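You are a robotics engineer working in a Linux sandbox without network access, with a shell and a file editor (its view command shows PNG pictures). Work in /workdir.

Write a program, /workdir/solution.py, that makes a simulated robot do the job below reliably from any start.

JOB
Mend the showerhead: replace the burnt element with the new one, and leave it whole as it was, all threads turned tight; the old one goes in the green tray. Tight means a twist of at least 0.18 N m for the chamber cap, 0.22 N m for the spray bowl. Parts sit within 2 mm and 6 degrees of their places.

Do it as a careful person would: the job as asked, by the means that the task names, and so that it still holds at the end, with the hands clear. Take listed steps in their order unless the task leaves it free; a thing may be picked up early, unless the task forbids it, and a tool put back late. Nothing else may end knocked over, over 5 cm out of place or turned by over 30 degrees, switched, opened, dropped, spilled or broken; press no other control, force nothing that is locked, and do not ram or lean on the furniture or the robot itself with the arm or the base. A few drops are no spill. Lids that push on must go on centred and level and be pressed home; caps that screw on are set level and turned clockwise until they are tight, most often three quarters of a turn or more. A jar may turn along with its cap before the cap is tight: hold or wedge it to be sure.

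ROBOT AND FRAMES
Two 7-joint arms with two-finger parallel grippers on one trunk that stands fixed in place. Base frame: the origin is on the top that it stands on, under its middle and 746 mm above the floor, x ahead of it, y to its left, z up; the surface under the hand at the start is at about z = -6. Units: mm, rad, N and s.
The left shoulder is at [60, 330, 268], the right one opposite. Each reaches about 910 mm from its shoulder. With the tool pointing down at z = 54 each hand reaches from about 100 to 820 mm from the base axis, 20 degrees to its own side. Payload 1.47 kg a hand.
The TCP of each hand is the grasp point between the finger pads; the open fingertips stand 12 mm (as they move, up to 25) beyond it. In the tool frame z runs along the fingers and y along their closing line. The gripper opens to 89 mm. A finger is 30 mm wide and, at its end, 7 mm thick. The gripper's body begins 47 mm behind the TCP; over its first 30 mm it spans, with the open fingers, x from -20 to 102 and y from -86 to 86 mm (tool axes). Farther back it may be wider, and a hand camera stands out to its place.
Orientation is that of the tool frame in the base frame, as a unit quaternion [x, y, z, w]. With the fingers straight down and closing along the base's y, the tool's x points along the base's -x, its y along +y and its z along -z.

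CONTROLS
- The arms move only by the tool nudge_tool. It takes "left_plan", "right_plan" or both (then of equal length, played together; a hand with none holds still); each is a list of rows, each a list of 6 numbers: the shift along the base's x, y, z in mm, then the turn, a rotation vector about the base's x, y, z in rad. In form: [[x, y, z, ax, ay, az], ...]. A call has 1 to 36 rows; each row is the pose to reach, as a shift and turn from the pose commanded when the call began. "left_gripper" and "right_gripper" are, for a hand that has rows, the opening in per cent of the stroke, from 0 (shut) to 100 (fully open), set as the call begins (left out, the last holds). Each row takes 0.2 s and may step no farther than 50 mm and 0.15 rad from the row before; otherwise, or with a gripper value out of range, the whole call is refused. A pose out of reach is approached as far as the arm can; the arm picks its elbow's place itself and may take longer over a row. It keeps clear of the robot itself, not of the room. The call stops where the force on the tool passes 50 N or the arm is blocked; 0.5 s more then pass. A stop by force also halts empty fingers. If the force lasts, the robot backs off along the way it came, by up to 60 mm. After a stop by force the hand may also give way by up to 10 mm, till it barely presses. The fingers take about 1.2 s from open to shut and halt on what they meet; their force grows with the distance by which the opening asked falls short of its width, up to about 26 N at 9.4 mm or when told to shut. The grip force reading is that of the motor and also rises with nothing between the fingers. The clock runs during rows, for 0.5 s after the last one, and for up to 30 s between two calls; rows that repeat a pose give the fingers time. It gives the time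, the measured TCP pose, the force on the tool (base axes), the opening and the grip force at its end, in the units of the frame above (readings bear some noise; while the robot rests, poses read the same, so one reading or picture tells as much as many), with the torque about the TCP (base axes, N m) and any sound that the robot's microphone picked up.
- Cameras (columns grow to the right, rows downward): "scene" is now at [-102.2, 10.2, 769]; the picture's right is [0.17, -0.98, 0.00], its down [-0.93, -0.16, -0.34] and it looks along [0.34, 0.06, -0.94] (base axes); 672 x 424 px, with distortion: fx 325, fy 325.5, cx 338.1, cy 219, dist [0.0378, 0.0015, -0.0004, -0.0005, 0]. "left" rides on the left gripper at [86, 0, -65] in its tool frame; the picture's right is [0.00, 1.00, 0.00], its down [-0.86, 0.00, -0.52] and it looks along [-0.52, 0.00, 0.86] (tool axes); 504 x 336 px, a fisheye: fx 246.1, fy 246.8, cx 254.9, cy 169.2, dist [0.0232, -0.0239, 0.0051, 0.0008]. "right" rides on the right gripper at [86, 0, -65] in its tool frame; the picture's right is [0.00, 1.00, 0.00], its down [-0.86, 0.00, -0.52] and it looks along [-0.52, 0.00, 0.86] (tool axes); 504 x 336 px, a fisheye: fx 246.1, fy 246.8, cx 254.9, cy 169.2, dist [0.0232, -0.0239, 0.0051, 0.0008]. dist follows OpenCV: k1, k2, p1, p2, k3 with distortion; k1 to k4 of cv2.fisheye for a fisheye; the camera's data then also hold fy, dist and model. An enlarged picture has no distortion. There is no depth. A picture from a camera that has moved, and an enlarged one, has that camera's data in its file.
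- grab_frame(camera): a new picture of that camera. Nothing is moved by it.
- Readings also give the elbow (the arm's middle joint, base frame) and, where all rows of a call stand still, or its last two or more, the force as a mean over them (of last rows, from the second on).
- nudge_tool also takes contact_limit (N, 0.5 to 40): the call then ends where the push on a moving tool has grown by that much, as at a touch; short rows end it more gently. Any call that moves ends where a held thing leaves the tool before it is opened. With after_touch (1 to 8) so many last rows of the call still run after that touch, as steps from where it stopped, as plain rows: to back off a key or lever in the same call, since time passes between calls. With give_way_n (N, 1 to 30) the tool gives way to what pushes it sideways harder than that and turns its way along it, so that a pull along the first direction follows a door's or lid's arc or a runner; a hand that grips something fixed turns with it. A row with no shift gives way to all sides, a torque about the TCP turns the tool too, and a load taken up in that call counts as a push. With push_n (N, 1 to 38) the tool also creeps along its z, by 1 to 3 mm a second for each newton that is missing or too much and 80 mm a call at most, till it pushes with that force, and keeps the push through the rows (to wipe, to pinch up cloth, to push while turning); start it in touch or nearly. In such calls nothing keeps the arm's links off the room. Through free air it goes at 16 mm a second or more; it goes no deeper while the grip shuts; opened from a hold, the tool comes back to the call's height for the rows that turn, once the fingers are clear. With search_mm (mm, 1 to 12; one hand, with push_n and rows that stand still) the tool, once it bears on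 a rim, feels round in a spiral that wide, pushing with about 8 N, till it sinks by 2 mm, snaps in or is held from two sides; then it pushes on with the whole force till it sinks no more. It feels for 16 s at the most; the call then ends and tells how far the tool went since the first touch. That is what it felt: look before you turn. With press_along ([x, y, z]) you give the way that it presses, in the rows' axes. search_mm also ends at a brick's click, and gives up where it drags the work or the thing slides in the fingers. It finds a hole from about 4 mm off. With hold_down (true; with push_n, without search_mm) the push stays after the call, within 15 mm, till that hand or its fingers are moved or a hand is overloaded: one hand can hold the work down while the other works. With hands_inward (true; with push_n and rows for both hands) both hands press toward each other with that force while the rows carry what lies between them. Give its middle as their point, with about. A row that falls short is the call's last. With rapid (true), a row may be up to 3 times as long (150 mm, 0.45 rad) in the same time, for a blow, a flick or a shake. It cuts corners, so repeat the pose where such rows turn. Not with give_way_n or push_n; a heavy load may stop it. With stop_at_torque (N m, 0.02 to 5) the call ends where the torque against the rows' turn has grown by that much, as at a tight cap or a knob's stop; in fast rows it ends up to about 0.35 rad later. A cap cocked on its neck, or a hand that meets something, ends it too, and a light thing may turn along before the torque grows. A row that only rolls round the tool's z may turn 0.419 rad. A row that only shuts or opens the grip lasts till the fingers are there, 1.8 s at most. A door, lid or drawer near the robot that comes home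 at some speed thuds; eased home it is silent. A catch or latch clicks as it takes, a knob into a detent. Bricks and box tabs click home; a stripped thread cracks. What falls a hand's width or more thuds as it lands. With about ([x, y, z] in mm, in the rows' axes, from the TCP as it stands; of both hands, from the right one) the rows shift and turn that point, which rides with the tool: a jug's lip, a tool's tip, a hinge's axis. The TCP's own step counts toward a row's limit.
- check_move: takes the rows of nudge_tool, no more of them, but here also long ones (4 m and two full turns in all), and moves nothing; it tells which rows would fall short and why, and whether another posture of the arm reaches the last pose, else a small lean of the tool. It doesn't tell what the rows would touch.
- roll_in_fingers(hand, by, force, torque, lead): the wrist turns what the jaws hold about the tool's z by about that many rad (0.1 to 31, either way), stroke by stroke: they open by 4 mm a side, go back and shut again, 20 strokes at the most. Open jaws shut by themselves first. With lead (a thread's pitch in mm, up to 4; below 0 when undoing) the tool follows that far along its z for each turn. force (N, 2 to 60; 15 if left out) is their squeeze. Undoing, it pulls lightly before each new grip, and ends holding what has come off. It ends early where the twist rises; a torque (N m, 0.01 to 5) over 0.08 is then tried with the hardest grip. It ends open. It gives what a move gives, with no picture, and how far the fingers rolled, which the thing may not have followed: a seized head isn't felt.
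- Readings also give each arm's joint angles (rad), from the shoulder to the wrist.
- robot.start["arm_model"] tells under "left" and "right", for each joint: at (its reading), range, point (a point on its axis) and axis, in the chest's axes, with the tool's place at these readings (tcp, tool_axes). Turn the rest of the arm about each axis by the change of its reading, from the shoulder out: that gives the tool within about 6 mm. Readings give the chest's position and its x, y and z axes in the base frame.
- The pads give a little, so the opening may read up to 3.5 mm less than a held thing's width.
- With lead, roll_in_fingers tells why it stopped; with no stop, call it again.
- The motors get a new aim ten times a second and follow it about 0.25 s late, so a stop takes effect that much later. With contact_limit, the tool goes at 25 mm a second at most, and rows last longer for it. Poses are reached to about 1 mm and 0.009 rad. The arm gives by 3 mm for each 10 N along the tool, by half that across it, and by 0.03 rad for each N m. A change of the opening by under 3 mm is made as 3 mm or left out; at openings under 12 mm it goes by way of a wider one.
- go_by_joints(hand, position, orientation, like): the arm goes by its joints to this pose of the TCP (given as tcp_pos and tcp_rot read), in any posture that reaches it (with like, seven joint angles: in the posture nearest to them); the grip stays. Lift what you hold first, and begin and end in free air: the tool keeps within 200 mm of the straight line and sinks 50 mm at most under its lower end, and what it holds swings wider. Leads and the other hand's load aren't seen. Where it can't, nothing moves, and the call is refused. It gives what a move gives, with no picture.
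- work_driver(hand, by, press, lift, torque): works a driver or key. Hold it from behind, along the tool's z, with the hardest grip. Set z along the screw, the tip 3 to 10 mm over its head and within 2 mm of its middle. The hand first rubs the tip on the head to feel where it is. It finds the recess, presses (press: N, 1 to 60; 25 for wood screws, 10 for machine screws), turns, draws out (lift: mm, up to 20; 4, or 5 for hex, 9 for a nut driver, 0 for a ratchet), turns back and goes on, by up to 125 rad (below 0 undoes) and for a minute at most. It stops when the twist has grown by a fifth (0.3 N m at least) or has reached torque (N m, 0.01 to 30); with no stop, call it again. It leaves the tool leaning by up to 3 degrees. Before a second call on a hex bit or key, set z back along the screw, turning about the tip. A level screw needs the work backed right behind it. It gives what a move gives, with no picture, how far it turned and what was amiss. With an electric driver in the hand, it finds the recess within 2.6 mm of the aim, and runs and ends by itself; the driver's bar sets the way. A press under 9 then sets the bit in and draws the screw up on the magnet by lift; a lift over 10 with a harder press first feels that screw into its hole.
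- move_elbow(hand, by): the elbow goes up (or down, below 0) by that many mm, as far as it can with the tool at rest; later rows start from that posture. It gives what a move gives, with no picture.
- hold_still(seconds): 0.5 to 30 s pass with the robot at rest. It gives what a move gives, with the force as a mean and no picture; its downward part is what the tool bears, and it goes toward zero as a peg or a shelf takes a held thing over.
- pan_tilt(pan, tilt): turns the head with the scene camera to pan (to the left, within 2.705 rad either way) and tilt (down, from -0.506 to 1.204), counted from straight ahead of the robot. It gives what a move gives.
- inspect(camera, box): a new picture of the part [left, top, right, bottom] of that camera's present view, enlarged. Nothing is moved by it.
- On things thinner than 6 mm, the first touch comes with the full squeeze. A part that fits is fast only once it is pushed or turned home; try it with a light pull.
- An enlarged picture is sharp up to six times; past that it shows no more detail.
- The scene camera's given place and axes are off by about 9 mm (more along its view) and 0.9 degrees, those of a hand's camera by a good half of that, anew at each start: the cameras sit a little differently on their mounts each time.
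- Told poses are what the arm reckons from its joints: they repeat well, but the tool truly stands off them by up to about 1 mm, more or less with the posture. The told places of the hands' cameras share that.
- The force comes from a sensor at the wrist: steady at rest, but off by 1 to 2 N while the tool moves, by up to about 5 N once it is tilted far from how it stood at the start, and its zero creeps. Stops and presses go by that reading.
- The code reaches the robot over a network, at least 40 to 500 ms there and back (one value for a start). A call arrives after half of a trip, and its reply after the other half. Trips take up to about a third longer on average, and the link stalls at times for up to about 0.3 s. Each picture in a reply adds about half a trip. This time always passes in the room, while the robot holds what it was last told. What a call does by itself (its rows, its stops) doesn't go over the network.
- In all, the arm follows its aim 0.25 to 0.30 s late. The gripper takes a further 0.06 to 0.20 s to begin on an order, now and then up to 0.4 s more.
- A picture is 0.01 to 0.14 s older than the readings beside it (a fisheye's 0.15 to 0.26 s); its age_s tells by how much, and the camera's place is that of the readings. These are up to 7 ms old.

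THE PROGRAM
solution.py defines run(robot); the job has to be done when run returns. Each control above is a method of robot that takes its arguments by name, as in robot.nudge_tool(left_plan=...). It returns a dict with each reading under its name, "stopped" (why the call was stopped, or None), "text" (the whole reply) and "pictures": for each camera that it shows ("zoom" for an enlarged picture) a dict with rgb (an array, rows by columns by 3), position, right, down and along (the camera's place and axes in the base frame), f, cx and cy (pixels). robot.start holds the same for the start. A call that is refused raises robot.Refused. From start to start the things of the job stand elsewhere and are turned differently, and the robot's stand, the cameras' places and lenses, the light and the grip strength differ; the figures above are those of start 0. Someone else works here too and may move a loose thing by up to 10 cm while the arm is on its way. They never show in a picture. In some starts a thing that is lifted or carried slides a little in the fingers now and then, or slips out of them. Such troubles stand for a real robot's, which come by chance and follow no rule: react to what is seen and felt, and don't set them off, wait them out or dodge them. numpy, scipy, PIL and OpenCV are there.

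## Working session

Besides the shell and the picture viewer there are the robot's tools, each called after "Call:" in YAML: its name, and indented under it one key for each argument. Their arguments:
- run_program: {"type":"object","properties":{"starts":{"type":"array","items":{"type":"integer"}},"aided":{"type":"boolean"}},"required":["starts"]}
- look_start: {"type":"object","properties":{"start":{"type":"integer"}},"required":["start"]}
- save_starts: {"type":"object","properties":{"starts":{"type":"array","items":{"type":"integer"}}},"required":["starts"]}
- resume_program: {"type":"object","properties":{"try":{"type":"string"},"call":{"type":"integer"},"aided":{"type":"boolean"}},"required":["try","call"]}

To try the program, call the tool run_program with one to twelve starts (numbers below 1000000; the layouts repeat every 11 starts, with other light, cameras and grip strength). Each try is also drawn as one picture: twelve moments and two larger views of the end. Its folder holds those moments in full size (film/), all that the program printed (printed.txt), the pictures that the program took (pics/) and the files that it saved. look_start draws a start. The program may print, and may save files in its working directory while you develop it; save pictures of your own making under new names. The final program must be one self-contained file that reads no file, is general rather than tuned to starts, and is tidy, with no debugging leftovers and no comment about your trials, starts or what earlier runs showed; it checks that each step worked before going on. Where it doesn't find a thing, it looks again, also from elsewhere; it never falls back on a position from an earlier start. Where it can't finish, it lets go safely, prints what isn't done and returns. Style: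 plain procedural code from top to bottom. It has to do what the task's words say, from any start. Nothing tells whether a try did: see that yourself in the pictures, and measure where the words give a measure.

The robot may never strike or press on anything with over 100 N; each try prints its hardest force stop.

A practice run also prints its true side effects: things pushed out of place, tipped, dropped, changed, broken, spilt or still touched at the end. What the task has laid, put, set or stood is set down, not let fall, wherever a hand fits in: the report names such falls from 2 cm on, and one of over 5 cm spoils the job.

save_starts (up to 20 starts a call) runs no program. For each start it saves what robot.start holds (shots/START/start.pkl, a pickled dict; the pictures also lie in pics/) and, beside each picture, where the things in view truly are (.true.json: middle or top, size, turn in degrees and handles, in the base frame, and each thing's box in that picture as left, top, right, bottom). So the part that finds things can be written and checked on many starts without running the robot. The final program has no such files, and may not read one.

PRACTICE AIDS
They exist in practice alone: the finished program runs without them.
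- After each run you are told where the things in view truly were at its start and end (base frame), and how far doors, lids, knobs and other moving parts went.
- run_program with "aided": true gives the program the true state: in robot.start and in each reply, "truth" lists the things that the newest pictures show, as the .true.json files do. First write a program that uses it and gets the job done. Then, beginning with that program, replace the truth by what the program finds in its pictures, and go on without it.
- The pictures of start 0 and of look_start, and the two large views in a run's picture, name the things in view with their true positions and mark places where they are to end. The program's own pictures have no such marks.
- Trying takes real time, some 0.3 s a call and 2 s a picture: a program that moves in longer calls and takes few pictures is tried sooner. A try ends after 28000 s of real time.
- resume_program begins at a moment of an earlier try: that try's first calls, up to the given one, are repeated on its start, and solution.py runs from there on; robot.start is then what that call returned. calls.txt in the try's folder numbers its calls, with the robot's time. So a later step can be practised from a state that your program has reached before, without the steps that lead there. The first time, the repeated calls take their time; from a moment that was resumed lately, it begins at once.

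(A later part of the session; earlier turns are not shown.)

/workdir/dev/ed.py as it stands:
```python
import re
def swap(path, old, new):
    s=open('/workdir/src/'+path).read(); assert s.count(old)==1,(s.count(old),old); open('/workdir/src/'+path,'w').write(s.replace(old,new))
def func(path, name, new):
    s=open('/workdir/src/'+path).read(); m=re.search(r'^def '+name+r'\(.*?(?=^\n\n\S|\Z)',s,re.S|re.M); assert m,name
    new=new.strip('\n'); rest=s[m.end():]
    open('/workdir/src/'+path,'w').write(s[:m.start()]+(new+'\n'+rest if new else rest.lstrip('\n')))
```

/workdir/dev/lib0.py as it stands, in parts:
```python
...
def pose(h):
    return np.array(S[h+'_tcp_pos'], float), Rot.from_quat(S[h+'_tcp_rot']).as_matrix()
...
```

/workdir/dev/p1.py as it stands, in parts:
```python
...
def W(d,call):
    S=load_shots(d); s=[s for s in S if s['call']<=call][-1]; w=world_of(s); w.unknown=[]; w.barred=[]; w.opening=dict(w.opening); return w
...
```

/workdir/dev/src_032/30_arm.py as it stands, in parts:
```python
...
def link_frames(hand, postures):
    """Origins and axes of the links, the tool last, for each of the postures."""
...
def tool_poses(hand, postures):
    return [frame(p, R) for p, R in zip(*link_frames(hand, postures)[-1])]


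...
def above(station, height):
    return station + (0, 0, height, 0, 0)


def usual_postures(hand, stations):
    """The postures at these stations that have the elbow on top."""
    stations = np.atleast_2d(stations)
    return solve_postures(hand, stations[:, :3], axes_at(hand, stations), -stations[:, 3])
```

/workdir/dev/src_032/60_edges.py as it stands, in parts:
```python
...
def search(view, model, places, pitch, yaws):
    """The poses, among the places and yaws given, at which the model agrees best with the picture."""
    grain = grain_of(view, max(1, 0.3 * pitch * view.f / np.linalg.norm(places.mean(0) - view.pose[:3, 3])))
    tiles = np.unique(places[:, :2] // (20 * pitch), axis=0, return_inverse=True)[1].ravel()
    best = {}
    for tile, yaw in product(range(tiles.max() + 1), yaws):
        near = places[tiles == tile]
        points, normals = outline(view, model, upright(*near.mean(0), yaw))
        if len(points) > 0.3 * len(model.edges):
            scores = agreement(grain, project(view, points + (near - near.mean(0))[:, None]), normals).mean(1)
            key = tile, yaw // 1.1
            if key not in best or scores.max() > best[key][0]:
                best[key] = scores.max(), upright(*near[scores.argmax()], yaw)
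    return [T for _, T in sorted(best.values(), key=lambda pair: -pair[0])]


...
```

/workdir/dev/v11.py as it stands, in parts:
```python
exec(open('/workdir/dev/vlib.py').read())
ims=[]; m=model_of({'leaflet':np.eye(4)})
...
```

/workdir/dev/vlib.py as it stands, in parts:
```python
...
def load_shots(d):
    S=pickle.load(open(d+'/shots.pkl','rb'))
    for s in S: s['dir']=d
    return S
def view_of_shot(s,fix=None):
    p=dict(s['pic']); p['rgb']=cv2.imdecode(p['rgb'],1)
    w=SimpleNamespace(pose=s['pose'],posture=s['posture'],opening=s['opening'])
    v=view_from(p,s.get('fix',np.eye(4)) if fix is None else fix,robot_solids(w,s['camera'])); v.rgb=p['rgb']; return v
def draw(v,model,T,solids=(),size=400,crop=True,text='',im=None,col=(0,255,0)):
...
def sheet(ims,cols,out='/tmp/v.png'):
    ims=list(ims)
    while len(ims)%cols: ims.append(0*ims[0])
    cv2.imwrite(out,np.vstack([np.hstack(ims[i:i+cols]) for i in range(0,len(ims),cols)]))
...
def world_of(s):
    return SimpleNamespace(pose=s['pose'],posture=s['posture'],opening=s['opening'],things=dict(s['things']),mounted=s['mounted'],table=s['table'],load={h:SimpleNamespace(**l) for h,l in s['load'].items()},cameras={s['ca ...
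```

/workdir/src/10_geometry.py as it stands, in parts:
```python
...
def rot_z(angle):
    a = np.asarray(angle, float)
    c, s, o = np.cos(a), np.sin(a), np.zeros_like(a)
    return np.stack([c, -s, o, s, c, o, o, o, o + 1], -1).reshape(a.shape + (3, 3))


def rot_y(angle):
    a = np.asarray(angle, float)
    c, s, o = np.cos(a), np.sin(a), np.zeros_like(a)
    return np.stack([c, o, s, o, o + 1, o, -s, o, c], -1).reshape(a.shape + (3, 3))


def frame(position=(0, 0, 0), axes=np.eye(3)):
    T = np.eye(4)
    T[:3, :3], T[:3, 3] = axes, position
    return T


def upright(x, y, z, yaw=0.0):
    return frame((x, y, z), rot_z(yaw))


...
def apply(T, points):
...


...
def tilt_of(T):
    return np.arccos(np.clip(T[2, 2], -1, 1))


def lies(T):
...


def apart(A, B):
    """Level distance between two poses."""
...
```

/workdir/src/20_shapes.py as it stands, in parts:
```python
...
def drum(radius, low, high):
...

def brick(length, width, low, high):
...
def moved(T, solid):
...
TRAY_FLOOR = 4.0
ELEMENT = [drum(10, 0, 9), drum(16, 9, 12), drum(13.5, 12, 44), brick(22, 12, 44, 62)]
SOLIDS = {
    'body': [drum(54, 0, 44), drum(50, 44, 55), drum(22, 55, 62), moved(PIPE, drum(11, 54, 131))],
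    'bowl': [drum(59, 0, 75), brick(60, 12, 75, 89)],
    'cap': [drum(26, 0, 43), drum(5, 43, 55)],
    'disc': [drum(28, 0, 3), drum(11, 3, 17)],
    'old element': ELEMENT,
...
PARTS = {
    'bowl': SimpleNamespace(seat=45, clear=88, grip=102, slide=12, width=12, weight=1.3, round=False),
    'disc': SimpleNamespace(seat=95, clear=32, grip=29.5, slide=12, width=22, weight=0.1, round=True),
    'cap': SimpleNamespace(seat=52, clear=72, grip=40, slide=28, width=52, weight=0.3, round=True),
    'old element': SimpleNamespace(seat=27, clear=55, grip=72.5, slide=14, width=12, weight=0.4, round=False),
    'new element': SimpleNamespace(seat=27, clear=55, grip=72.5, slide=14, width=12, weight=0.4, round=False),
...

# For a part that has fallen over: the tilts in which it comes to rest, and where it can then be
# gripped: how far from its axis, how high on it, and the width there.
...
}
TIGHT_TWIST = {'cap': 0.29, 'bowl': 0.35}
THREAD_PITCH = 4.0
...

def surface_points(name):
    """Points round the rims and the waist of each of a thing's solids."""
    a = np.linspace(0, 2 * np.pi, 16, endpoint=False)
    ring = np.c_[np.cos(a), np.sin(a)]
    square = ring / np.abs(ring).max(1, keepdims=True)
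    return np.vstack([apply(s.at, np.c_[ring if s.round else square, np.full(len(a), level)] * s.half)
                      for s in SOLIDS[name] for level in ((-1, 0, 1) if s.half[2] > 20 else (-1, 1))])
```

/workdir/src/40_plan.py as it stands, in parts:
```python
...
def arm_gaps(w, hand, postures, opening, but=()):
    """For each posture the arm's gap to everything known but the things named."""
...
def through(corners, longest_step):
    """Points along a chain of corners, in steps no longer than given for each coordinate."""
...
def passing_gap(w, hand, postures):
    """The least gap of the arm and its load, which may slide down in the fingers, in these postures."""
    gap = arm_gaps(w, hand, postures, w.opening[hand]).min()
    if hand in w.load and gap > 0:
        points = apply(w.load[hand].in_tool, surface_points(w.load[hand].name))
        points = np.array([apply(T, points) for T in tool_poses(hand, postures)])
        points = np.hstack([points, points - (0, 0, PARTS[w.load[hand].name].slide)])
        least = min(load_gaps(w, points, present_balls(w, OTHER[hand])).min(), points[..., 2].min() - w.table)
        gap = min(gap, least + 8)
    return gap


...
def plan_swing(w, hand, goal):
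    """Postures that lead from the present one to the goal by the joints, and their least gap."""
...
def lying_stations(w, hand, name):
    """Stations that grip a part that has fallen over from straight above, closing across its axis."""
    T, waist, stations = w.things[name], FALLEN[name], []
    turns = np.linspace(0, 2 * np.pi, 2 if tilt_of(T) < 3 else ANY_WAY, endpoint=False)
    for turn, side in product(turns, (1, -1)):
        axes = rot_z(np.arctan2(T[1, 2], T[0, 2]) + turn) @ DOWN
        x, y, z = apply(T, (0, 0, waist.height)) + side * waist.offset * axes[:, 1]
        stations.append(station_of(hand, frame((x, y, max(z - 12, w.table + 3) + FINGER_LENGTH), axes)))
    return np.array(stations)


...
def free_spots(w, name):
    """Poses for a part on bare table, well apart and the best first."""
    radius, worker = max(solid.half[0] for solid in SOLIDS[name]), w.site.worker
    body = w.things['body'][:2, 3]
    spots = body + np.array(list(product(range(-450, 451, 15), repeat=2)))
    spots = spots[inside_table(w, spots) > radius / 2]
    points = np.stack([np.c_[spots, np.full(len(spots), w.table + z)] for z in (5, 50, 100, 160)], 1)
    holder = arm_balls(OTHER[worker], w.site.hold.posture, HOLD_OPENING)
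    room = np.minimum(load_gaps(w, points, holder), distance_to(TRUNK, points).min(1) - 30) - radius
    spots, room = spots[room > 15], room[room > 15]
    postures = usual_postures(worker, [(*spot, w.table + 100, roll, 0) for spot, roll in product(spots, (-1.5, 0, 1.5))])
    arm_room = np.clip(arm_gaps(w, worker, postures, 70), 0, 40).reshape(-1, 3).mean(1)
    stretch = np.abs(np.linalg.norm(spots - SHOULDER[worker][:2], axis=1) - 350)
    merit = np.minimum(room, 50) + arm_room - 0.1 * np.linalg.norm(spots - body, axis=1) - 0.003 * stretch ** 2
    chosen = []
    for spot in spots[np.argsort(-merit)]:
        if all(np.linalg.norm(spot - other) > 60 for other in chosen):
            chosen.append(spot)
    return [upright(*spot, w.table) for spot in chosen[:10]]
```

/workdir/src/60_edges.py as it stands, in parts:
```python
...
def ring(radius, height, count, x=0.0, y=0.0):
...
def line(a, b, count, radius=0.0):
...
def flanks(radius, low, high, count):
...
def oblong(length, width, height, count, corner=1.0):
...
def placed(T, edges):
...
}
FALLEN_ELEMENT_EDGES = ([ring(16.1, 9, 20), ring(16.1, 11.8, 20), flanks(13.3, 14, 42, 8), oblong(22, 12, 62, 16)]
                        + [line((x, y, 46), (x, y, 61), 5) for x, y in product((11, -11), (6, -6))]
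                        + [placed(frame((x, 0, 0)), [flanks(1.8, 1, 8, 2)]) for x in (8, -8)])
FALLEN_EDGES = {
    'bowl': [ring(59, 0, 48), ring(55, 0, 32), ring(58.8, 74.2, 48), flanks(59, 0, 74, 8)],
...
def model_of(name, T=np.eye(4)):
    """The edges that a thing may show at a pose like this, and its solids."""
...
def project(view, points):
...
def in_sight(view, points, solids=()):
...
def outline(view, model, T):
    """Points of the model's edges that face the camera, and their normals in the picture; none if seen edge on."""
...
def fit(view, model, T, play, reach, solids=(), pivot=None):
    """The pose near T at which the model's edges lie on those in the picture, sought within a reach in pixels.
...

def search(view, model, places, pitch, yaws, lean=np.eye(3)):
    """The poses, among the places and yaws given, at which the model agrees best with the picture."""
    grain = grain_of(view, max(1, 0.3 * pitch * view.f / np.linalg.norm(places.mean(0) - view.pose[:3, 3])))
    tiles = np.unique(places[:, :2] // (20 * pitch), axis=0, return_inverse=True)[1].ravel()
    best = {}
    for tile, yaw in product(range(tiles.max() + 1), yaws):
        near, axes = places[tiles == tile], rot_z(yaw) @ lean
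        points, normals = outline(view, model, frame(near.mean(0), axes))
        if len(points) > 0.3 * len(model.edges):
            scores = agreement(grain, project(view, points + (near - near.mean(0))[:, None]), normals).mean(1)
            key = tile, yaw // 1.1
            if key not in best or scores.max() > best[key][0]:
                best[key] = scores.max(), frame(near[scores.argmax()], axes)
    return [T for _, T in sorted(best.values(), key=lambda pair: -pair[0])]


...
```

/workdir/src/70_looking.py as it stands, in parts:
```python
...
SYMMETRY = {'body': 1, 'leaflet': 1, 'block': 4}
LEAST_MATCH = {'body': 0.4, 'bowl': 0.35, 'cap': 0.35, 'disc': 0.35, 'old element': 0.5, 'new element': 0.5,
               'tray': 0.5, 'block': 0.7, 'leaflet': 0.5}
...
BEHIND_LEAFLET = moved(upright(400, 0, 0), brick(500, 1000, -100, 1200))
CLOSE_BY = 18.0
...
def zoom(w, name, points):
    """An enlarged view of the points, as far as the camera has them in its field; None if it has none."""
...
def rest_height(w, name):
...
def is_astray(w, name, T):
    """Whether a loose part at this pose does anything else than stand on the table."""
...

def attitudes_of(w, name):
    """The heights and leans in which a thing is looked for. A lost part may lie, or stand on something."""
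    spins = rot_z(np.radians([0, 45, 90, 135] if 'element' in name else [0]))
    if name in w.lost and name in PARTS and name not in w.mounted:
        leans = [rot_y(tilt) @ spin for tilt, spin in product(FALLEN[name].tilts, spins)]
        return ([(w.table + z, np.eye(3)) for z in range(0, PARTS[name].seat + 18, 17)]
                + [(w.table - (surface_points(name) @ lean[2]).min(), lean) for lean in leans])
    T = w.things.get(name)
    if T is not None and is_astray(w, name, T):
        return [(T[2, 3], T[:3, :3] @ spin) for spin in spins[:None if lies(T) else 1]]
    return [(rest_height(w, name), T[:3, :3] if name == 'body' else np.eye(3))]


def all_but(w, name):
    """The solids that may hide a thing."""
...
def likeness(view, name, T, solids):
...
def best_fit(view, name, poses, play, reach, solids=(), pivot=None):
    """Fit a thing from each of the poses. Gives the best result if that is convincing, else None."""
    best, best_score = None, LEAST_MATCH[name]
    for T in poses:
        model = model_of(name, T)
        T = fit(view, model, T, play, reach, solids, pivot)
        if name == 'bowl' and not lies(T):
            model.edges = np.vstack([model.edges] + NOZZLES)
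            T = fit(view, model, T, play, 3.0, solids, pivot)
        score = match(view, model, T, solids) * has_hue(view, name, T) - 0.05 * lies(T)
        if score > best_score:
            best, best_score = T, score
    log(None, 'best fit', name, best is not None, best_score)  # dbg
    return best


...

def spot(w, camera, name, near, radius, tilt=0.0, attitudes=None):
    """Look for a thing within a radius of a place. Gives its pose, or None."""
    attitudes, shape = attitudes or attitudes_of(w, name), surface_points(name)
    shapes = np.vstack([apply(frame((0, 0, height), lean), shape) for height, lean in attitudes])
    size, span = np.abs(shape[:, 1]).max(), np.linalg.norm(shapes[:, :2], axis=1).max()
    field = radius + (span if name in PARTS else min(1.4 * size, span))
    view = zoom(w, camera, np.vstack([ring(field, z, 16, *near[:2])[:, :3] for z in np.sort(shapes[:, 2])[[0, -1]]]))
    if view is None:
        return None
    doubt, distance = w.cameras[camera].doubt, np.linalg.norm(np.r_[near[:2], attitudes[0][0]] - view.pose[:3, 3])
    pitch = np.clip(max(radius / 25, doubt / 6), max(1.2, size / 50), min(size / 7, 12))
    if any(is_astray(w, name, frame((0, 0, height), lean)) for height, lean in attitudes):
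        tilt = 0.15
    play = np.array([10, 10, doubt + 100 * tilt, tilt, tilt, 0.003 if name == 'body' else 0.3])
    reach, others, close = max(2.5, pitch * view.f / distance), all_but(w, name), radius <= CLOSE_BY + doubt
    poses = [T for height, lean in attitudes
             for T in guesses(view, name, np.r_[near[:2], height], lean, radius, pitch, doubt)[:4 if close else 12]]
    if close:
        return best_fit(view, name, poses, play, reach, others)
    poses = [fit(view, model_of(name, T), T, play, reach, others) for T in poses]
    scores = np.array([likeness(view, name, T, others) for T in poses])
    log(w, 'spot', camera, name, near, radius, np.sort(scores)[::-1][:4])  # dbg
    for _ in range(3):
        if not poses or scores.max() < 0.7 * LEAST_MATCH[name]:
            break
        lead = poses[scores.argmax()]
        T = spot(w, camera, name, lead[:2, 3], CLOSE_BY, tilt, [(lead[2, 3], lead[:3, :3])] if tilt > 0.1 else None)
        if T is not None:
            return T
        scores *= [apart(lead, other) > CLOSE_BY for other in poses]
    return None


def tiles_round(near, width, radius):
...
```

Call:
run_program:
  starts: [0,1,3,4,5,8,13,51]
  aided: true

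```text
start 0: the program ran to its end; ended at 428 s after 242 calls; force stops 1, the hardest at 57 N; side effects: none; picture: runs/033_start0/film.png
truly, at the start (base frame, mm): showerhead body middle [184.0, 90.0, 25.0], turned -102.0 degrees; new element middle [287.0, 79.0, 25.0], turned -155.0 degrees; spray bowl middle [176.0, 53.0, 84.0], turned -102.0 degrees; green tray top [107.0, -146.0, -2.0], turned -124.0 degrees; showerhead leaflet middle [458.0, 41.0, 127.0], turned -102.0 degrees; small wooden block middle [236.0, -103.0, 1.0], turned -97.0 degrees; tray middle [107.0, -146.0, 8.0], turned -124.0 degrees
truly, at the end (base frame, mm): showerhead body middle [184.0, 91.0, 25.0], turned -102.0 degrees; new element middle [287.0, 79.0, 25.0], turned -155.0 degrees; baffle disc middle [242.0, -5.0, 3.0], turned 139.0 degrees; chamber cap middle [307.0, -374.0, 20.0], turned -85.0 degrees; spray bowl middle [102.0, -204.0, 58.0], turned 50.0 degrees; burnt element middle [176.0, 53.0, 52.0], turned -102.0 degrees; green tray top [106.0, -144.0, -2.0], turned -124.0 degrees
DROP bowl tray [ 110. -175.   53.] -> [102.0, -204.0, 58.0] 26 132
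  lies [ 102. -204.   58.] 26
DROP disc tip [ 316. -230.  275.] -> [242.0, -5.0, 3.0] 0 174
  lies [242.  -5.   3.] 0
DROP cap tip [ 307. -213.   63.] -> [370.0, -310.0, 20.0] 90 231
Stopped: an arm ran into something unseen.
Not done: take off the chamber cap, lay the burnt element in the tray, plug in the new element, screw the chamber cap tight, put back the baffle disc, screw the spray bowl tight.
END new [111  26  31]t0 bowl[ -74 -257   64]t26 old t 0 (48, 22, 228) (30, 170) cpu 22

start 1: the program ran to its end; ended at 594 s after 320 calls; force stops 0; side effects: shower body is still touched; picture: runs/033_start1/film.png
truly, at the start (base frame, mm): showerhead body middle [159.0, 169.0, 29.0], turned -87.0 degrees; new element middle [149.0, -9.0, 29.0], turned -130.0 degrees; spray bowl middle [162.0, 130.0, 87.0], turned -87.0 degrees; green tray top [42.0, -146.0, 2.0], turned -136.0 degrees; showerhead leaflet middle [465.0, 109.0, 130.0], turned -105.0 degrees; small wooden block middle [224.0, -88.0, 5.0], turned -97.0 degrees
truly, at the end (base frame, mm): 
DROP bowl tip [ 212. -193.  321.] -> [222.0, -192.0, 42.0] 180 162
  lies [ 222. -192.   42.] 180
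DROP disc tip [ 299. -111.  278.] -> None None 206
  lies [196. 130. 101.] 0
DROP cap tip [ 378. -134.   95.] -> None None 267
  lies [196. 130.  77.] 0
DROP old element tip [ 382. -110.   36.] -> None None 311
CRASH KeyError('old element') move_part:2138 < run:1994
Not done: lay the burnt element in the tray, plug in the new element, screw the chamber cap tight, put back the baffle disc, screw the spray bowl tight.
END new [ -47 -138   31]t0 bowl[  26 -321   44]t180 old t None (33, 18, 202) (38, 202) cpu 44

start 3: the program ran to its end; ended at 429 s after 266 calls; force stops 2, the hardest at 50 N; side effects: shower body is still touched; picture: runs/033_start3/film.png
truly, at the start (base frame, mm): showerhead body middle [125.0, 134.0, 27.0], turned -89.0 degrees; new element middle [141.0, -9.0, 27.0], turned -161.0 degrees; spray bowl middle [126.0, 96.0, 86.0], turned -89.0 degrees; green tray top [8.0, -147.0, 0.0], turned -94.0 degrees; showerhead leaflet middle [460.0, 124.0, 129.0], turned -100.0 degrees; small wooden block middle [204.0, -76.0, 3.0], turned -96.0 degrees
truly, at the end (base frame, mm): showerhead body middle [169.0, 134.0, 27.0], turned -104.0 degrees; new element middle [141.0, -9.0, 27.0], turned -161.0 degrees; baffle disc middle [246.0, 135.0, 5.0], turned -165.0 degrees; chamber cap middle [389.0, -185.0, 22.0], turned -11.0 degrees; spray bowl middle [208.0, -131.0, 48.0], turned 150.0 degrees; burnt element middle [160.0, 97.0, 54.0], turned -104.0 degrees; green tray top [8.0, -147.0, 0.0], turned -94.0 degrees; small wooden block middle [206.0, -75.0, 3.0], turned -94.0 degrees; showerhead leaflet middle [460.0, 124.0, 129.0], turned -100.0 degrees; tray middle [8.0, -147.0, 10.0], turned -94.0 degrees
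DROP bowl block [ 200. -113.   55.] -> [209.0, -131.0, 48.0] 8 162
  lies [ 209. -131.   48.] 8
DROP disc tip [ 342. -158.  277.] -> [246.0, 135.0, 5.0] 0 201
  lies [246. 135.   5.] 0
DROP cap tip [ 343. -136.   65.] -> [361.0, -182.0, 22.0] 151 260
Stopped: an arm ran into something unseen.
The hands are not clear: an arm ran into something unseen.
Not done: take off the chamber cap, lay the burnt element in the tray, plug in the new element, screw the chamber cap tight, put back the baffle disc, screw the spray bowl tight.
END new [ -19 -106   31]t0 bowl[  48 -228   52]t8 old t 0 (50, 24, 198) (37, 197) cpu 25

start 4: the program ran to its end; ended at 683 s after 423 calls; force stops 0; side effects: none; picture: runs/033_start4/film.png
truly, at the start (base frame, mm): showerhead body middle [223.0, 275.0, 25.0], turned -137.0 degrees; new element middle [370.0, -56.0, 25.0], turned -91.0 degrees; spray bowl middle [194.0, 249.0, 83.0], turned -137.0 degrees; green tray top [139.0, -124.0, -2.0], turned -92.0 degrees; showerhead leaflet middle [484.0, 226.0, 126.0], turned -95.0 degrees; small wooden block middle [246.0, 11.0, 1.0], turned -96.0 degrees; tray middle [139.0, -124.0, 8.0], turned -92.0 degrees
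truly, at the end (base frame, mm): showerhead body middle [231.0, 253.0, 25.0], turned -122.0 degrees; new element middle [388.0, -89.0, 8.0], turned -96.0 degrees; baffle disc middle [229.0, 2.0, 16.0], turned -81.0 degrees; chamber cap middle [259.0, 115.0, 20.0], turned -103.0 degrees; spray bowl middle [256.0, -173.0, 38.0], turned -104.0 degrees; burnt element middle [106.0, 6.0, 8.0], turned 60.0 degrees; green tray top [135.0, -124.0, -2.0], turned -92.0 degrees
DROP bowl tip [ 252. -144.  317.] -> [256.0, -173.0, 38.0] 163 216
  lies [ 256. -173.   38.] 163
DROP disc block [229.   0.  51.] -> [229.0, 2.0, 16.0] 0 250
  lies [229.   2.  16.] 0
DROP cap tip [117. 114.  53.] -> [259.0, 115.0, 20.0] 90 313
  lies [259. 115.  20.] 90
DROP old element tip [105. 144.  32.] -> [106.0, 6.0, 8.0] 95 356
  lies [106.   6.   8.] 95
DROP new element tip [450. -93.  32.] -> [388.0, -89.0, 8.0] 95 398
  lies [388. -89.   8.] 95
The showerhead is mended.
END new [ 177 -309   14]t95 bowl[  45 -393   44]t163 old t 95 (50, 27, 387) (49, 212) cpu 44

start 5: the program ran to its end; ended at 519 s after 287 calls; force stops 0; side effects: shower scrap tipped; shower body is still touched; shower burnt is still touched; picture: runs/033_start5/film.png
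truly, at the start (base frame, mm): showerhead body middle [172.0, 202.0, 24.0], turned -88.0 degrees; new element middle [44.0, 118.0, 24.0], turned -129.0 degrees; spray bowl middle [174.0, 164.0, 82.0], turned -88.0 degrees; green tray top [86.0, -144.0, -3.0], turned -62.0 degrees; showerhead leaflet middle [424.0, 138.0, 125.0], turned -78.0 degrees; small wooden block middle [205.0, -11.0, 0.0], turned -96.0 degrees
truly, at the end (base frame, mm): showerhead body middle [173.0, 203.0, 24.0], turned -88.0 degrees; new element middle [44.0, 118.0, 24.0], turned -129.0 degrees; baffle disc middle [214.0, -36.0, 15.0], turned 10.0 degrees; chamber cap middle [291.0, -261.0, 18.0], turned 114.0 degrees; spray bowl middle [308.0, -70.0, 37.0], turned -73.0 degrees; burnt element middle [174.0, 165.0, 106.0], turned -89.0 degrees; small wooden block middle [205.0, -11.0, 0.0], turned -96.0 degrees; showerhead leaflet middle [425.0, 139.0, 125.0], turned -78.0 degrees
DROP bowl tip [ 212. -133.  315.] -> [308.0, -70.0, 37.0] 163 139
  lies [308. -70.  37.] 163
DROP disc block [216. -38.  51.] -> [214.0, -36.0, 15.0] 0 177
  lies [214. -36.  15.] 0
DROP cap tip [ 269. -187.   60.] -> [291.0, -261.0, 19.0] 151 256
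  lies [ 291. -261.   18.] 151
CRASH ValueError('operands could not be broadcast together with shapes (1,0) (2,) ') bearing_of:286 < axes_at:296 < usual_postures:310 < free_spots:703 < drop_it:2094 < fetch:2119
Not done: lay the burnt element in the tray, plug in the new element, screw the chamber cap tight, put back the baffle disc, screw the spray bowl tight.
END new [-130  -47   31]t0 bowl[ 134 -235   44]t163 old t 0 (50, 16, 134) (20, 135) cpu 23

start 8: the program ran to its end; ended at 744 s after 417 calls; force stops 0; side effects: none; picture: runs/033_start8/film.png
truly, at the start (base frame, mm): showerhead body middle [104.0, 179.0, 31.0], turned -88.0 degrees; new element middle [193.0, 37.0, 31.0], turned 49.0 degrees; spray bowl middle [106.0, 140.0, 89.0], turned -88.0 degrees; green tray top [85.0, -127.0, 4.0], turned -86.0 degrees; showerhead leaflet middle [385.0, 37.0, 132.0], turned -85.0 degrees
truly, at the end (base frame, mm): showerhead body middle [214.0, 180.0, 31.0], turned -88.0 degrees; new element middle [118.0, 112.0, 14.0], turned 104.0 degrees; baffle disc middle [228.0, -237.0, 8.0], turned 107.0 degrees; chamber cap middle [220.0, -11.0, 26.0], turned 34.0 degrees; spray bowl middle [249.0, -132.0, 44.0], turned 149.0 degrees; burnt element middle [85.0, 147.0, 14.0], turned 54.0 degrees; green tray top [85.0, -127.0, 4.0], turned -86.0 degrees
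The bowl slipped out of the right hand.
SLIP at [ 141. -237.  373.] now [211.0, -219.0, 356.0] tilt 34 340.4
  lies [ 249. -129.   44.] 180
DROP disc tip [ 240. -249.  213.] -> [228.0, -237.0, 8.0] 180 233
  lies [ 228. -237.    8.] 180
DROP cap tip [257.  41.  90.] -> [220.0, -11.0, 26.0] 151 301
  lies [220. -11.  26.] 151
DROP old element tip [ 31. 177.  39.] -> [81.0, 140.0, 14.0] 95 342
  lies [ 81. 140.  14.] 95
DROP new element tip [112.  -6.  38.] -> [118.0, 112.0, 14.0] 95 384
  lies [118. 112.  14.] 95
The showerhead is mended.
END new [-97 -30  14]t95 bowl[  34 -274   44]t180 old t 94 (27, 27, 136) (14, 182) cpu 62

start 13: the program ran to its end; ended at 741 s after 396 calls; force stops 0; side effects: none; picture: runs/033_start13/film.png
truly, at the start (base frame, mm): showerhead body middle [137.0, 131.0, 31.0], turned -102.0 degrees; new element middle [341.0, -84.0, 31.0], turned 23.0 degrees; spray bowl middle [129.0, 94.0, 89.0], turned -102.0 degrees; green tray top [60.0, -163.0, 4.0], turned -120.0 degrees; showerhead leaflet middle [439.0, 200.0, 132.0], turned -97.0 degrees; small wooden block middle [233.0, -58.0, 7.0], turned -92.0 degrees
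truly, at the end (base frame, mm): showerhead body middle [175.0, 111.0, 31.0], turned -117.0 degrees; new element middle [371.0, -114.0, 14.0], turned 90.0 degrees; baffle disc middle [168.0, -31.0, 8.0], turned 39.0 degrees; chamber cap middle [74.0, 155.0, 26.0], turned 2.0 degrees; spray bowl middle [247.0, -232.0, 44.0], turned -5.0 degrees; burnt element middle [260.0, 34.0, 14.0], turned 139.0 degrees; green tray top [60.0, -163.0, 4.0], turned -120.0 degrees
DROP bowl tip [ 214. -168.  324.] -> [247.0, -232.0, 44.0] 163 192
  lies [ 247. -232.   44.] 163
DROP disc tip [ 340. -148.  281.] -> [168.0, -31.0, 8.0] 180 231
  lies [168. -31.   8.] 180
DROP cap tip [  2. 158.  61.] -> [74.0, 155.0, 26.0] 151 284
  lies [ 74. 155.  26.] 151
DROP old element tip [301.  79.  40.] -> [260.0, 34.0, 14.0] 95 328
  lies [260.  34.  14.] 95
DROP new element tip [ 428. -117.   41.] -> [371.0, -114.0, 14.0] 95 369
  lies [ 371. -114.   14.] 95
The showerhead is mended.
END new [ 213 -191   14]t95 bowl[  89 -309   44]t163 old t 95 (30, 15, 224) (117, 227) cpu 44

start 51: the program ran to its end; ended at 598 s after 373 calls; force stops 0; side effects: none; picture: runs/033_start51/film.png
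truly, at the start (base frame, mm): showerhead body middle [165.0, 142.0, 21.0], turned -52.0 degrees; new element middle [104.0, -15.0, 21.0], turned 155.0 degrees; spray bowl middle [189.0, 111.0, 80.0], turned -52.0 degrees; green tray top [74.0, -152.0, -6.0], turned -104.0 degrees; showerhead leaflet middle [388.0, 127.0, 123.0], turned -88.0 degrees; small wooden block middle [213.0, -25.0, -3.0], turned -89.0 degrees
truly, at the end (base frame, mm): showerhead body middle [213.0, 168.0, 21.0], turned -82.0 degrees; new element middle [333.0, -181.0, 5.0], turned 17.0 degrees; baffle disc middle [79.0, 80.0, -1.0], turned -46.0 degrees; chamber cap middle [275.0, -2.0, 16.0], turned 2.0 degrees; spray bowl middle [172.0, -203.0, 47.0], turned -81.0 degrees; burnt element middle [291.0, 77.0, 20.0], turned -157.0 degrees; green tray top [74.0, -152.0, -6.0], turned -104.0 degrees
DROP bowl tip [ 246. -158.  314.] -> [324.0, -193.0, 144.0] 126 149
  lies [ 172. -203.   47.] 86
DROP disc tip [ 309. -156.  270.] -> [79.0, 80.0, -1.0] 0 186
  lies [79. 80. -1.] 0
DROP cap block [203. -10.  48.] -> [275.0, -2.0, 16.0] 151 256
  lies [275.  -2.  16.] 151
DROP old element body [242. 117.  69.] -> [291.0, 77.0, 20.0] 151 293
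  lies [291.  77.  20.] 151
DROP new element tip [ 286. -133.   13.] -> [333.0, -181.0, 5.0] 95 346
  lies [ 333. -181.    5.] 95
The showerhead is mended.
END new [ 115 -311   15]t95 bowl[ -46 -333   57]t86 old t 151 (23, 27, 103) (4, 145) cpu 31
```

```bash
cd /workdir && for s in 0 3; do grep -B3 -A1 "passed its limit" runs/033_start$s/log.txt | cut -c1-160; done; cat > /tmp/a.py <<'E'
exec(open('/workdir/dev/p1.py').read().split("if __name__")[0])
for d,c in (('runs/033_start0',233),('runs/033_start3',262)):
    w=W(d,c); w.load={}; w.unknown=[moved(w.things['leaflet'], BEHIND_LEAFLET)]
    g=usual_postures('right',np.array([310,-500,400,0,0.]))[0]; cs=plan_swing(w,'right',g); print(np.array(cs))
    print(np.array([T[:3,3] for T in tool_poses('right',through(cs,0.3))]).round().T)
E
python3 /tmp/a.py
```

```text
[[-1.76  1.68  1.41  2.36 -0.46  1.48 -1.58]
 [-0.6  -0.55 -0.    2.05  0.    1.64 -0.  ]]
[[ 326.  290.  263.  254.  264.  288.  313.  324.  310.]
 [-246. -261. -307. -370. -434. -485. -513. -516. -500.]
 [ 134.   73.   35.   28.   55.  114.  198.  298.  400.]]
[[-1.68  1.55  1.36  2.53 -0.41  1.02 -1.56]
 [-1.7   1.54  1.58  2.54 -0.28  1.07 -1.43]
 [-0.6  -0.55 -0.    2.05  0.    1.64 -0.  ]]
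[[ 355.  355.  355.  323.  298.  293.  310.  333.  339.  310.]
 [-172. -172. -172. -189. -252. -341. -426. -485. -507. -500.]
 [ 136.  216.  216.  111.   43.   29.   71.  161.  279.  400.]]
```

```bash
cd /workdir && cat > /tmp/e.py <<'E'
exec(open('/workdir/dev/ed.py').read())
swap('40_plan.py', '''    """The least gap of the arm and its load, which may slide down in the fingers, in these postures."""
    gap = arm_gaps(w, hand, postures, w.opening[hand]).min()
''', '''    """The least gap of the arm and its load, which may slide down in the fingers, in these postures.
    While a thing is lost, the fingers keep high enough to pass over it."""
    floor = w.table + 35 + 100 * bool(w.lost)
    tips = link_frames(hand, np.nan_to_num(postures))[-1][0]
    gap = min(arm_gaps(w, hand, postures, w.opening[hand]).min(), tips[:, 2].min() - floor)
''')
swap('40_plan.py', '''    postures = usual_postures(worker, [(*spot, w.table + 100, roll, 0) for spot, roll in product(spots, (-1.5, 0, 1.5))])
''', '''    stations = [(*spot, w.table + 100, roll, 0) for spot, roll in product(spots, (-1.5, 0, 1.5))]
    postures = usual_postures(worker, np.reshape(stations, (-1, 5)))
''')
E
python3 /tmp/e.py; cat > dev/f0.py <<'E'
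exec(open('/workdir/dev/vlib.py').read())
def fallen_shots():
    out=[]
    for d in sorted(glob.glob('/workdir/runs/033_*')):
        if d.endswith('start1'): continue
        S=load_shots(d)
        for i,s in enumerate(S):
            if s['tag'].startswith('shot'):
                s['name']=s['tag'][5:]; s['id']=d.split('start')[1]+':'+str(s['call']); s['t']=s['truth'][s['name']]; out.append(s)
    return out
def crop(s,size=256,span=0.75):
    v=view_of_shot(s); c=np.array(s['t']['centre'],float); c0=project(v,c); h=span*max(s['t']['size'])*v.f/np.linalg.norm(c-v.pose[:3,3]); k=size/2/h
    im=cv2.warpAffine(v.rgb[...,::-1].copy(),np.array([[k,0,size/2-k*c0[0]],[0,k,size/2-k*c0[1]]]),(size,size),flags=cv2.INTER_CUBIC); cv2.putText(im,s['id']+' t%d'%s['t']['tilt'],(3,14),0,0.45,(0,255,255),1); return im
E
cat > /tmp/a.py <<'E'
exec(open('/workdir/dev/f0.py').read())
F=fallen_shots(); print(len(F))
C=[s for s in F if s['radius']==25]
sheet([crop(s,213) for s in C if 'element' in s['name']][:24]+[crop(s,213) for s in C if s['name']=='cap'][::3][:4]+[crop(s,213) for s in C if s['name']=='disc' and s['t']['tilt']>90][::3],6)
E
python3 /tmp/a.py
```

```text
155
```

View /tmp/v.png

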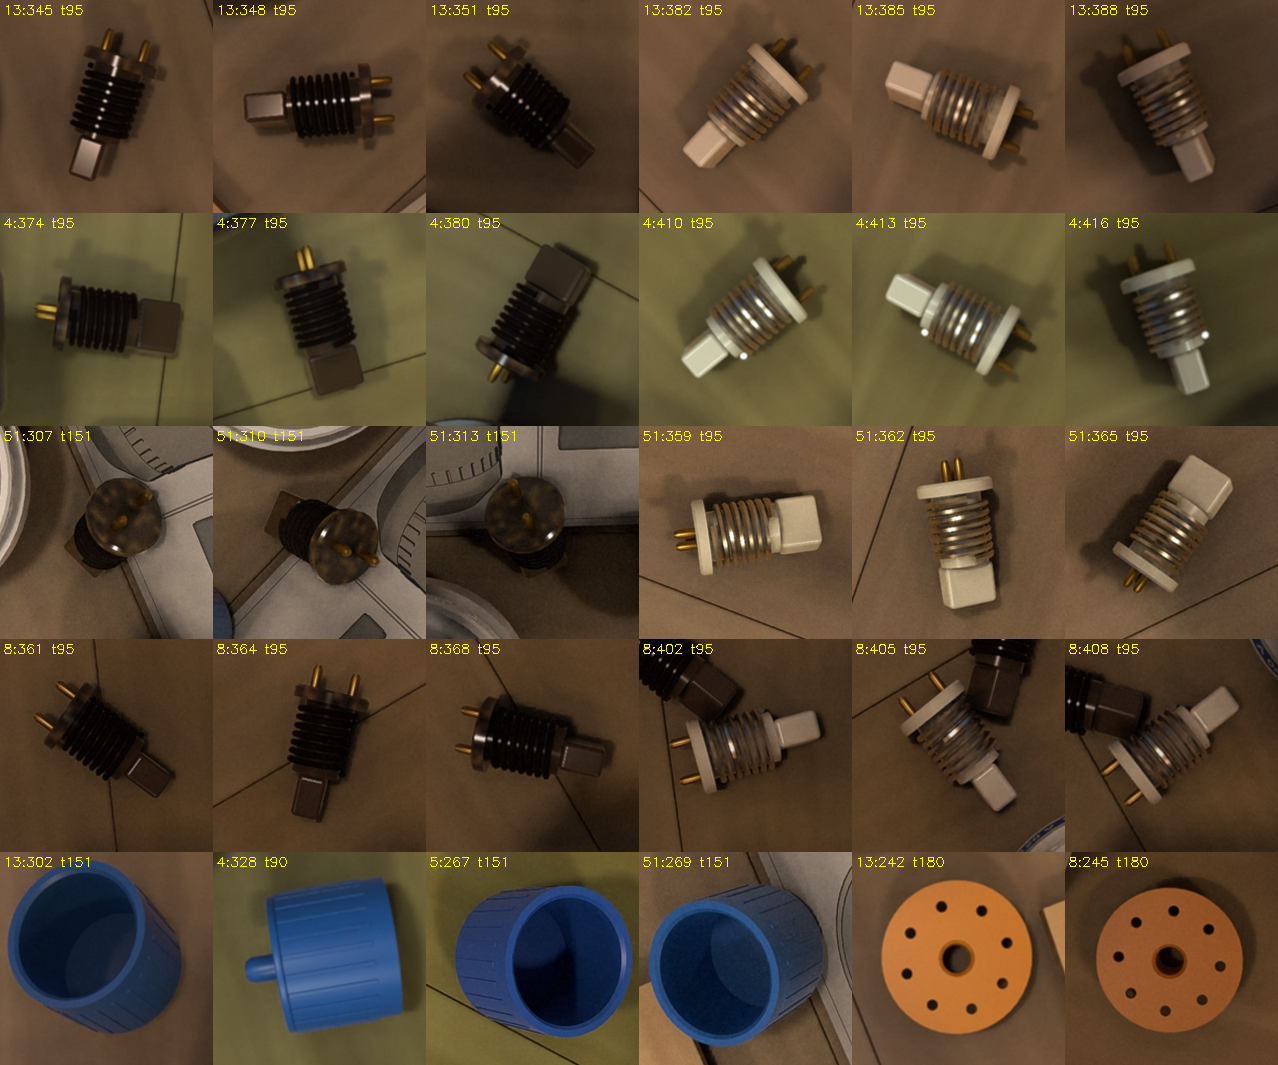

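```bash
cd /workdir && cat > /tmp/e.py <<'E'
exec(open('/workdir/dev/ed.py').read())
s=open('/workdir/src/60_edges.py').read(); a=s.index('FALLEN_ELEMENT_EDGES ='); b=s.index('FALLEN_EDGES =')
open('/workdir/src/60_edges.py','w').write(s[:a]+'''FALLEN_ELEMENT_EDGES = ([ring(16.1, 7.5, 14), ring(16.1, 11.8, 14), oblong(22, 12, 62, 14)]
                        + [ring(13.3, z, 8) for z in (17, 22, 27, 32, 37)]
                        + [line((x, y, 46), (x, y, 61), 6) for x, y in product((10.6, -10.6), (5.6, -5.6))]
                        + [placed(frame((0, y, 0)), [flanks(1.8, -1, 7, 3)]) for y in (8.5, -8.5)])
'''+s[b:])
swap('20_shapes.py', "ELEMENT = [drum(10, 0, 9), drum(16, 9, 12), drum(13.5, 12, 44), brick(22, 12, 44, 62)]", "ELEMENT = [brick(2, 18, 0, 8), drum(16, 7.5, 12), drum(13.5, 12, 44), brick(22, 12, 44, 62)]")
swap('20_shapes.py', '''def surface_points(''', '''def middle_of(name, T):
    """Where the middle of a thing at this pose is, seen from above."""
    return apply(T, (0, 0, max(solid.at[2, 3] + solid.half[2] for solid in SOLIDS[name]) / 2))[:2]


def surface_points(''')
swap('60_edges.py', "yaws, lean=np.eye(3)):", "yaws, attitude=np.eye(4)):")
swap('60_edges.py', '''        near, axes = places[tiles == tile], rot_z(yaw) @ lean
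        points, normals = outline(view, model, frame(near.mean(0), axes))
''', '''        near = places[tiles == tile]
        points, normals = outline(view, model, upright(*near.mean(0), yaw) @ attitude)
''')
swap('60_edges.py', "frame(near[scores.argmax()], axes)", "upright(*near[scores.argmax()], yaw) @ attitude")
swap('60_edges.py', "product(range(tiles.max() + 1), yaws)", "product(np.unique(tiles), yaws)")
func('70_looking.py', 'attitudes_of', '''
def attitudes_of(w, name):
    """Poses with the heights and leans in which a thing is looked for. A lost part may lie, or stand on something."""
    if name in w.lost and name in PARTS and name not in w.mounted:
        return ([upright(0, 0, w.table + height) for height in FALLEN[name].heights]
                + [frame((0, 0, w.table - (surface_points(name) @ lean[2]).min()), lean)
                   for lean in rot_y(FALLEN[name].tilts)])
    if name == 'body' or (name in w.things and is_astray(w, name, w.things[name])):
        return [w.things[name]]
    return [upright(0, 0, rest_height(w, name))]
''')
s=open('/workdir/src/20_shapes.py').read(); a=s.index('# For a part that has fallen'); b=s.index('TIGHT_TWIST =')
open('/workdir/src/20_shapes.py','w').write(s[:a]+'''# For a part that has fallen: the heights at which it may stand and the tilts in which it may lie, and
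# where it can be gripped as it lies: how far from its axis, how high on it, and the width there.
FALLEN = {
    'bowl': SimpleNamespace(heights=[0, 17, 34, 51, 68], tilts=[2.85, np.pi], offset=56, waist=5, width=8),
    'disc': SimpleNamespace(heights=range(0, 110, 18), tilts=[2.4, np.pi], offset=0, waist=0, width=56),
    'cap': SimpleNamespace(heights=[0, 19, 38, 57], tilts=[1.57, 2.63], offset=0, waist=3, width=52),
    'old element': SimpleNamespace(heights=[0, 31], tilts=[1.66], offset=0, waist=28.5, width=27),
    'new element': SimpleNamespace(heights=[0, 31], tilts=[1.66], offset=0, waist=28.5, width=27),
}
'''+s[b:])
swap('40_plan.py', "T, waist, stations = w.things[name], FALLEN[name], []", "T, fallen, stations = w.things[name], FALLEN[name], []")
swap('40_plan.py', "waist.height)) + side * waist.offset", "fallen.waist)) + side * fallen.offset")
func('70_looking.py', 'guesses', '''
def guesses(view, name, attitude, near, radius, pitch, doubt, solids):
    """Poses round a place, in this attitude but at any yaw, at which a thing seems to be; the likeliest first."""
    model, attitude = model_of(name, attitude), frame((*-middle_of(name, attitude), 0)) @ attitude
    edges = placed(attitude, [model.edges])
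    lever = np.linalg.norm(np.cross(np.cross((0, 0, 1), edges[:, :3]), edges[:, 3:6]), axis=1).max()
    period = 2 * np.pi / (SYMMETRY.get(name, 2) if tilt_of(attitude) < 0.1 else 1)
    yaws = np.linspace(0, period, 1 + int(period * lever / pitch / 1.5), endpoint=False)
    top = np.r_[near, edges[:, 2].max()]
    layer = pitch * np.linalg.norm(top - view.pose[:3, 3]) / np.abs(surface_points(name)[:, 1]).max()
    steps, count = np.arange(-radius, radius + pitch, pitch), round(1.7 * doubt / layer)
    shifts = np.array(list(product(steps, steps, 0.8 * layer * np.arange(-count, count + 1))))
    if radius > 50 and name in PARTS:
        shifts = shifts[in_sight(view, top + shifts, solids)]
    return search(view, model, np.r_[near, 0] + shifts, pitch, [0] if name == 'body' else yaws, attitude) if len(shifts) else []
''')
func('70_looking.py', 'spot', '''
def spot(w, camera, name, near, radius, tilt=0.0, attitudes=None):
    """Look for a thing within a radius of a place. Gives its pose, or None."""
    attitudes, shape, near = attitudes or attitudes_of(w, name), surface_points(name), near[:2]
    shapes = np.vstack([apply(T, shape) - (*middle_of(name, T), 0) for T in attitudes])
    size, span = np.abs(shape[:, 1]).max(), np.linalg.norm(shapes[:, :2], axis=1).max()
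    field = radius + (span if name in PARTS else min(1.4 * size, span))
    view = zoom(w, camera, np.vstack([ring(field, z, 16, *near)[:, :3] for z in np.sort(shapes[:, 2])[[0, -1]]]))
    if view is None:
        return None
    doubt, distance = w.cameras[camera].doubt, np.linalg.norm(np.r_[near, attitudes[0][2, 3]] - view.pose[:3, 3])
    astray, close = any(is_astray(w, name, T) for T in attitudes), radius <= CLOSE_BY + doubt
    pitch = np.clip(max(radius / 25, doubt / 6, astray * size / 12), max(1.2, size / 50), min(size / 7, 12))
    tilt = max(tilt, 0.15 * astray)
    play = np.array([10, 10, doubt + 100 * tilt, tilt, tilt, 0.003 if name == 'body' else 0.3])
    reach, others = max(2.5, pitch * view.f / distance), all_but(w, name)
    poses = [T for attitude in attitudes
             for T in guesses(view, name, attitude, near, radius, pitch, doubt, others)[:4 if close else 12]]
    if close:
        return best_fit(view, name, poses, play, reach, others)
    poses = [fit(view, model_of(name, T), T, play, reach, others) for T in poses]
    scores = np.array([likeness(view, name, T, others) for T in poses])
    log(w, 'spot', camera, name, near, radius, np.sort(scores)[::-1][:4])  # dbg
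    for _ in range(3):
        if not poses or scores.max() < 0.7 * LEAST_MATCH[name]:
            break
        lead = poses[scores.argmax()]
        T = spot(w, camera, name, middle_of(name, lead), CLOSE_BY, tilt, [lead] if astray else None)
        if T is not None:
            return T
        scores *= [apart(lead, other) > CLOSE_BY or lies(other) != lies(lead) for other in poses]
    return None
''')
swap('60_edges.py', "np.linalg.norm(places.mean(0) - view.pose[:3, 3])", "np.linalg.norm(places.mean(0) + attitude[:3, 3] - view.pose[:3, 3])")
swap('70_looking.py', '''    best, best_score = None, LEAST_MATCH[name]
''', '''    best, best_score = None, LEAST_MATCH[name]
    if 'element' in name:
        poses = poses + [T @ upright(0, 0, 0, np.radians(spin)) for T in poses if lies(T) for spin in (45, 90, 135)]
''')
swap('70_looking.py', "for lean in rot_y(FALLEN[name].tilts)])", "for lean in rot_y(FALLEN[name].tilts) @ rot_z(0.8 if 'element' in name else np.pi / 2)])")
E
python3 /tmp/e.py; cat > dev/f1.py <<'E'
exec(open('/workdir/dev/f0.py').read())
names=sys.argv[1].split(','); radii=[int(r) for r in sys.argv[2].split(',')]; step=int(sys.argv[3]) if len(sys.argv)>3 else 1
L=[]
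def log(w,*a): L.append(a)
if len(sys.argv)>4:
    for k in LEAST_MATCH: LEAST_MATCH[k]=float(sys.argv[4])
ims=[]
for s in [s for s in fallen_shots() if any(n in s['name'] for n in names) and s['radius'] in radii][::step]:
    name=s['name']; w=world_of(s); w.lost={name:0}; v=view_of_shot(s); zoom=lambda *a:v; t=time.time(); L.clear(); c=np.array(s['t']['centre'],float)
    if np.abs(c[:2]-s['near']).max()>s['radius']+5 or not in_sight(v,c[None]+(0,0,15))[0]: vis='hidden'
    else: vis=''
    T=spot(w,s['camera'],name,s['near'],max(s['radius'],30)); e=None if T is None else apply(T,(0,0,s['t']['size'][2]/2))-c
    print(s['id'],name[:4],s['camera'][:2],vis,round(time.time()-t,1),L[0][-1][:2],[round(float(l[-1]),2) for l in L[1:]],e if e is None else (e.round(1),round(np.degrees(tilt_of(T)))),s['t']['tilt'])
    ims.append(crop(s,213) if T is None else draw(v,model_of(name,T),T,size=213,text=s['id']))
sheet(ims,6)
E
python3 dev/f1.py element 25 2 0.2
```

```text
13:345 old  ri  2.0 [0.3  0.28] [0.27] (array([11.7, 13.3, 10.9]), 1) 95
13:351 old  ri  2.0 [0.3 0.3] [0.35] (array([ 3. ,  3. , 42.7]), 2) 95
13:385 new  ri  2.1 [0.4  0.32] [0.39] (array([ 5.6, -2.8, 32.2]), 0) 95
4:374 old  ri  2.2 [0.43 0.37] [0.36] (array([-11.7,   0. ,   8.7]), 4) 95
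4:380 old  ri  2.1 [0.3  0.28] [0.31] (array([21.2, -3.3,  2.2]), 0) 95
4:413 new  ri  2.1 [0.38 0.3 ] [0.43] (array([ 5.9, -0.3, 30.3]), 2) 95
51:307 old  ri  2.2 [0.47 0.41] [0.43] (array([ 9.1,  2.8, 31.8]), 1) 151
51:313 old  ri  2.1 [0.44 0.41] [0.44] (array([ 7.2,  3.3, 35.5]), 1) 151
51:362 new  ri  2.1 [0.4  0.38] [0.36] (array([0.4, 1.8, 9.6]), 3) 95
8:361 old  ri  2.7 [0.33 0.33] [0.37] (array([ 1.1, -1.1,  4.8]), 93) 95
8:368 old  ri  2.0 [0.27 0.25] [0.3] (array([3.6, 1.2, 9.2]), 4) 95
8:405 new  ri  2.1 [0.35 0.3 ] [0.3] (array([-7.5, -2.6,  6.1]), 0) 95
```

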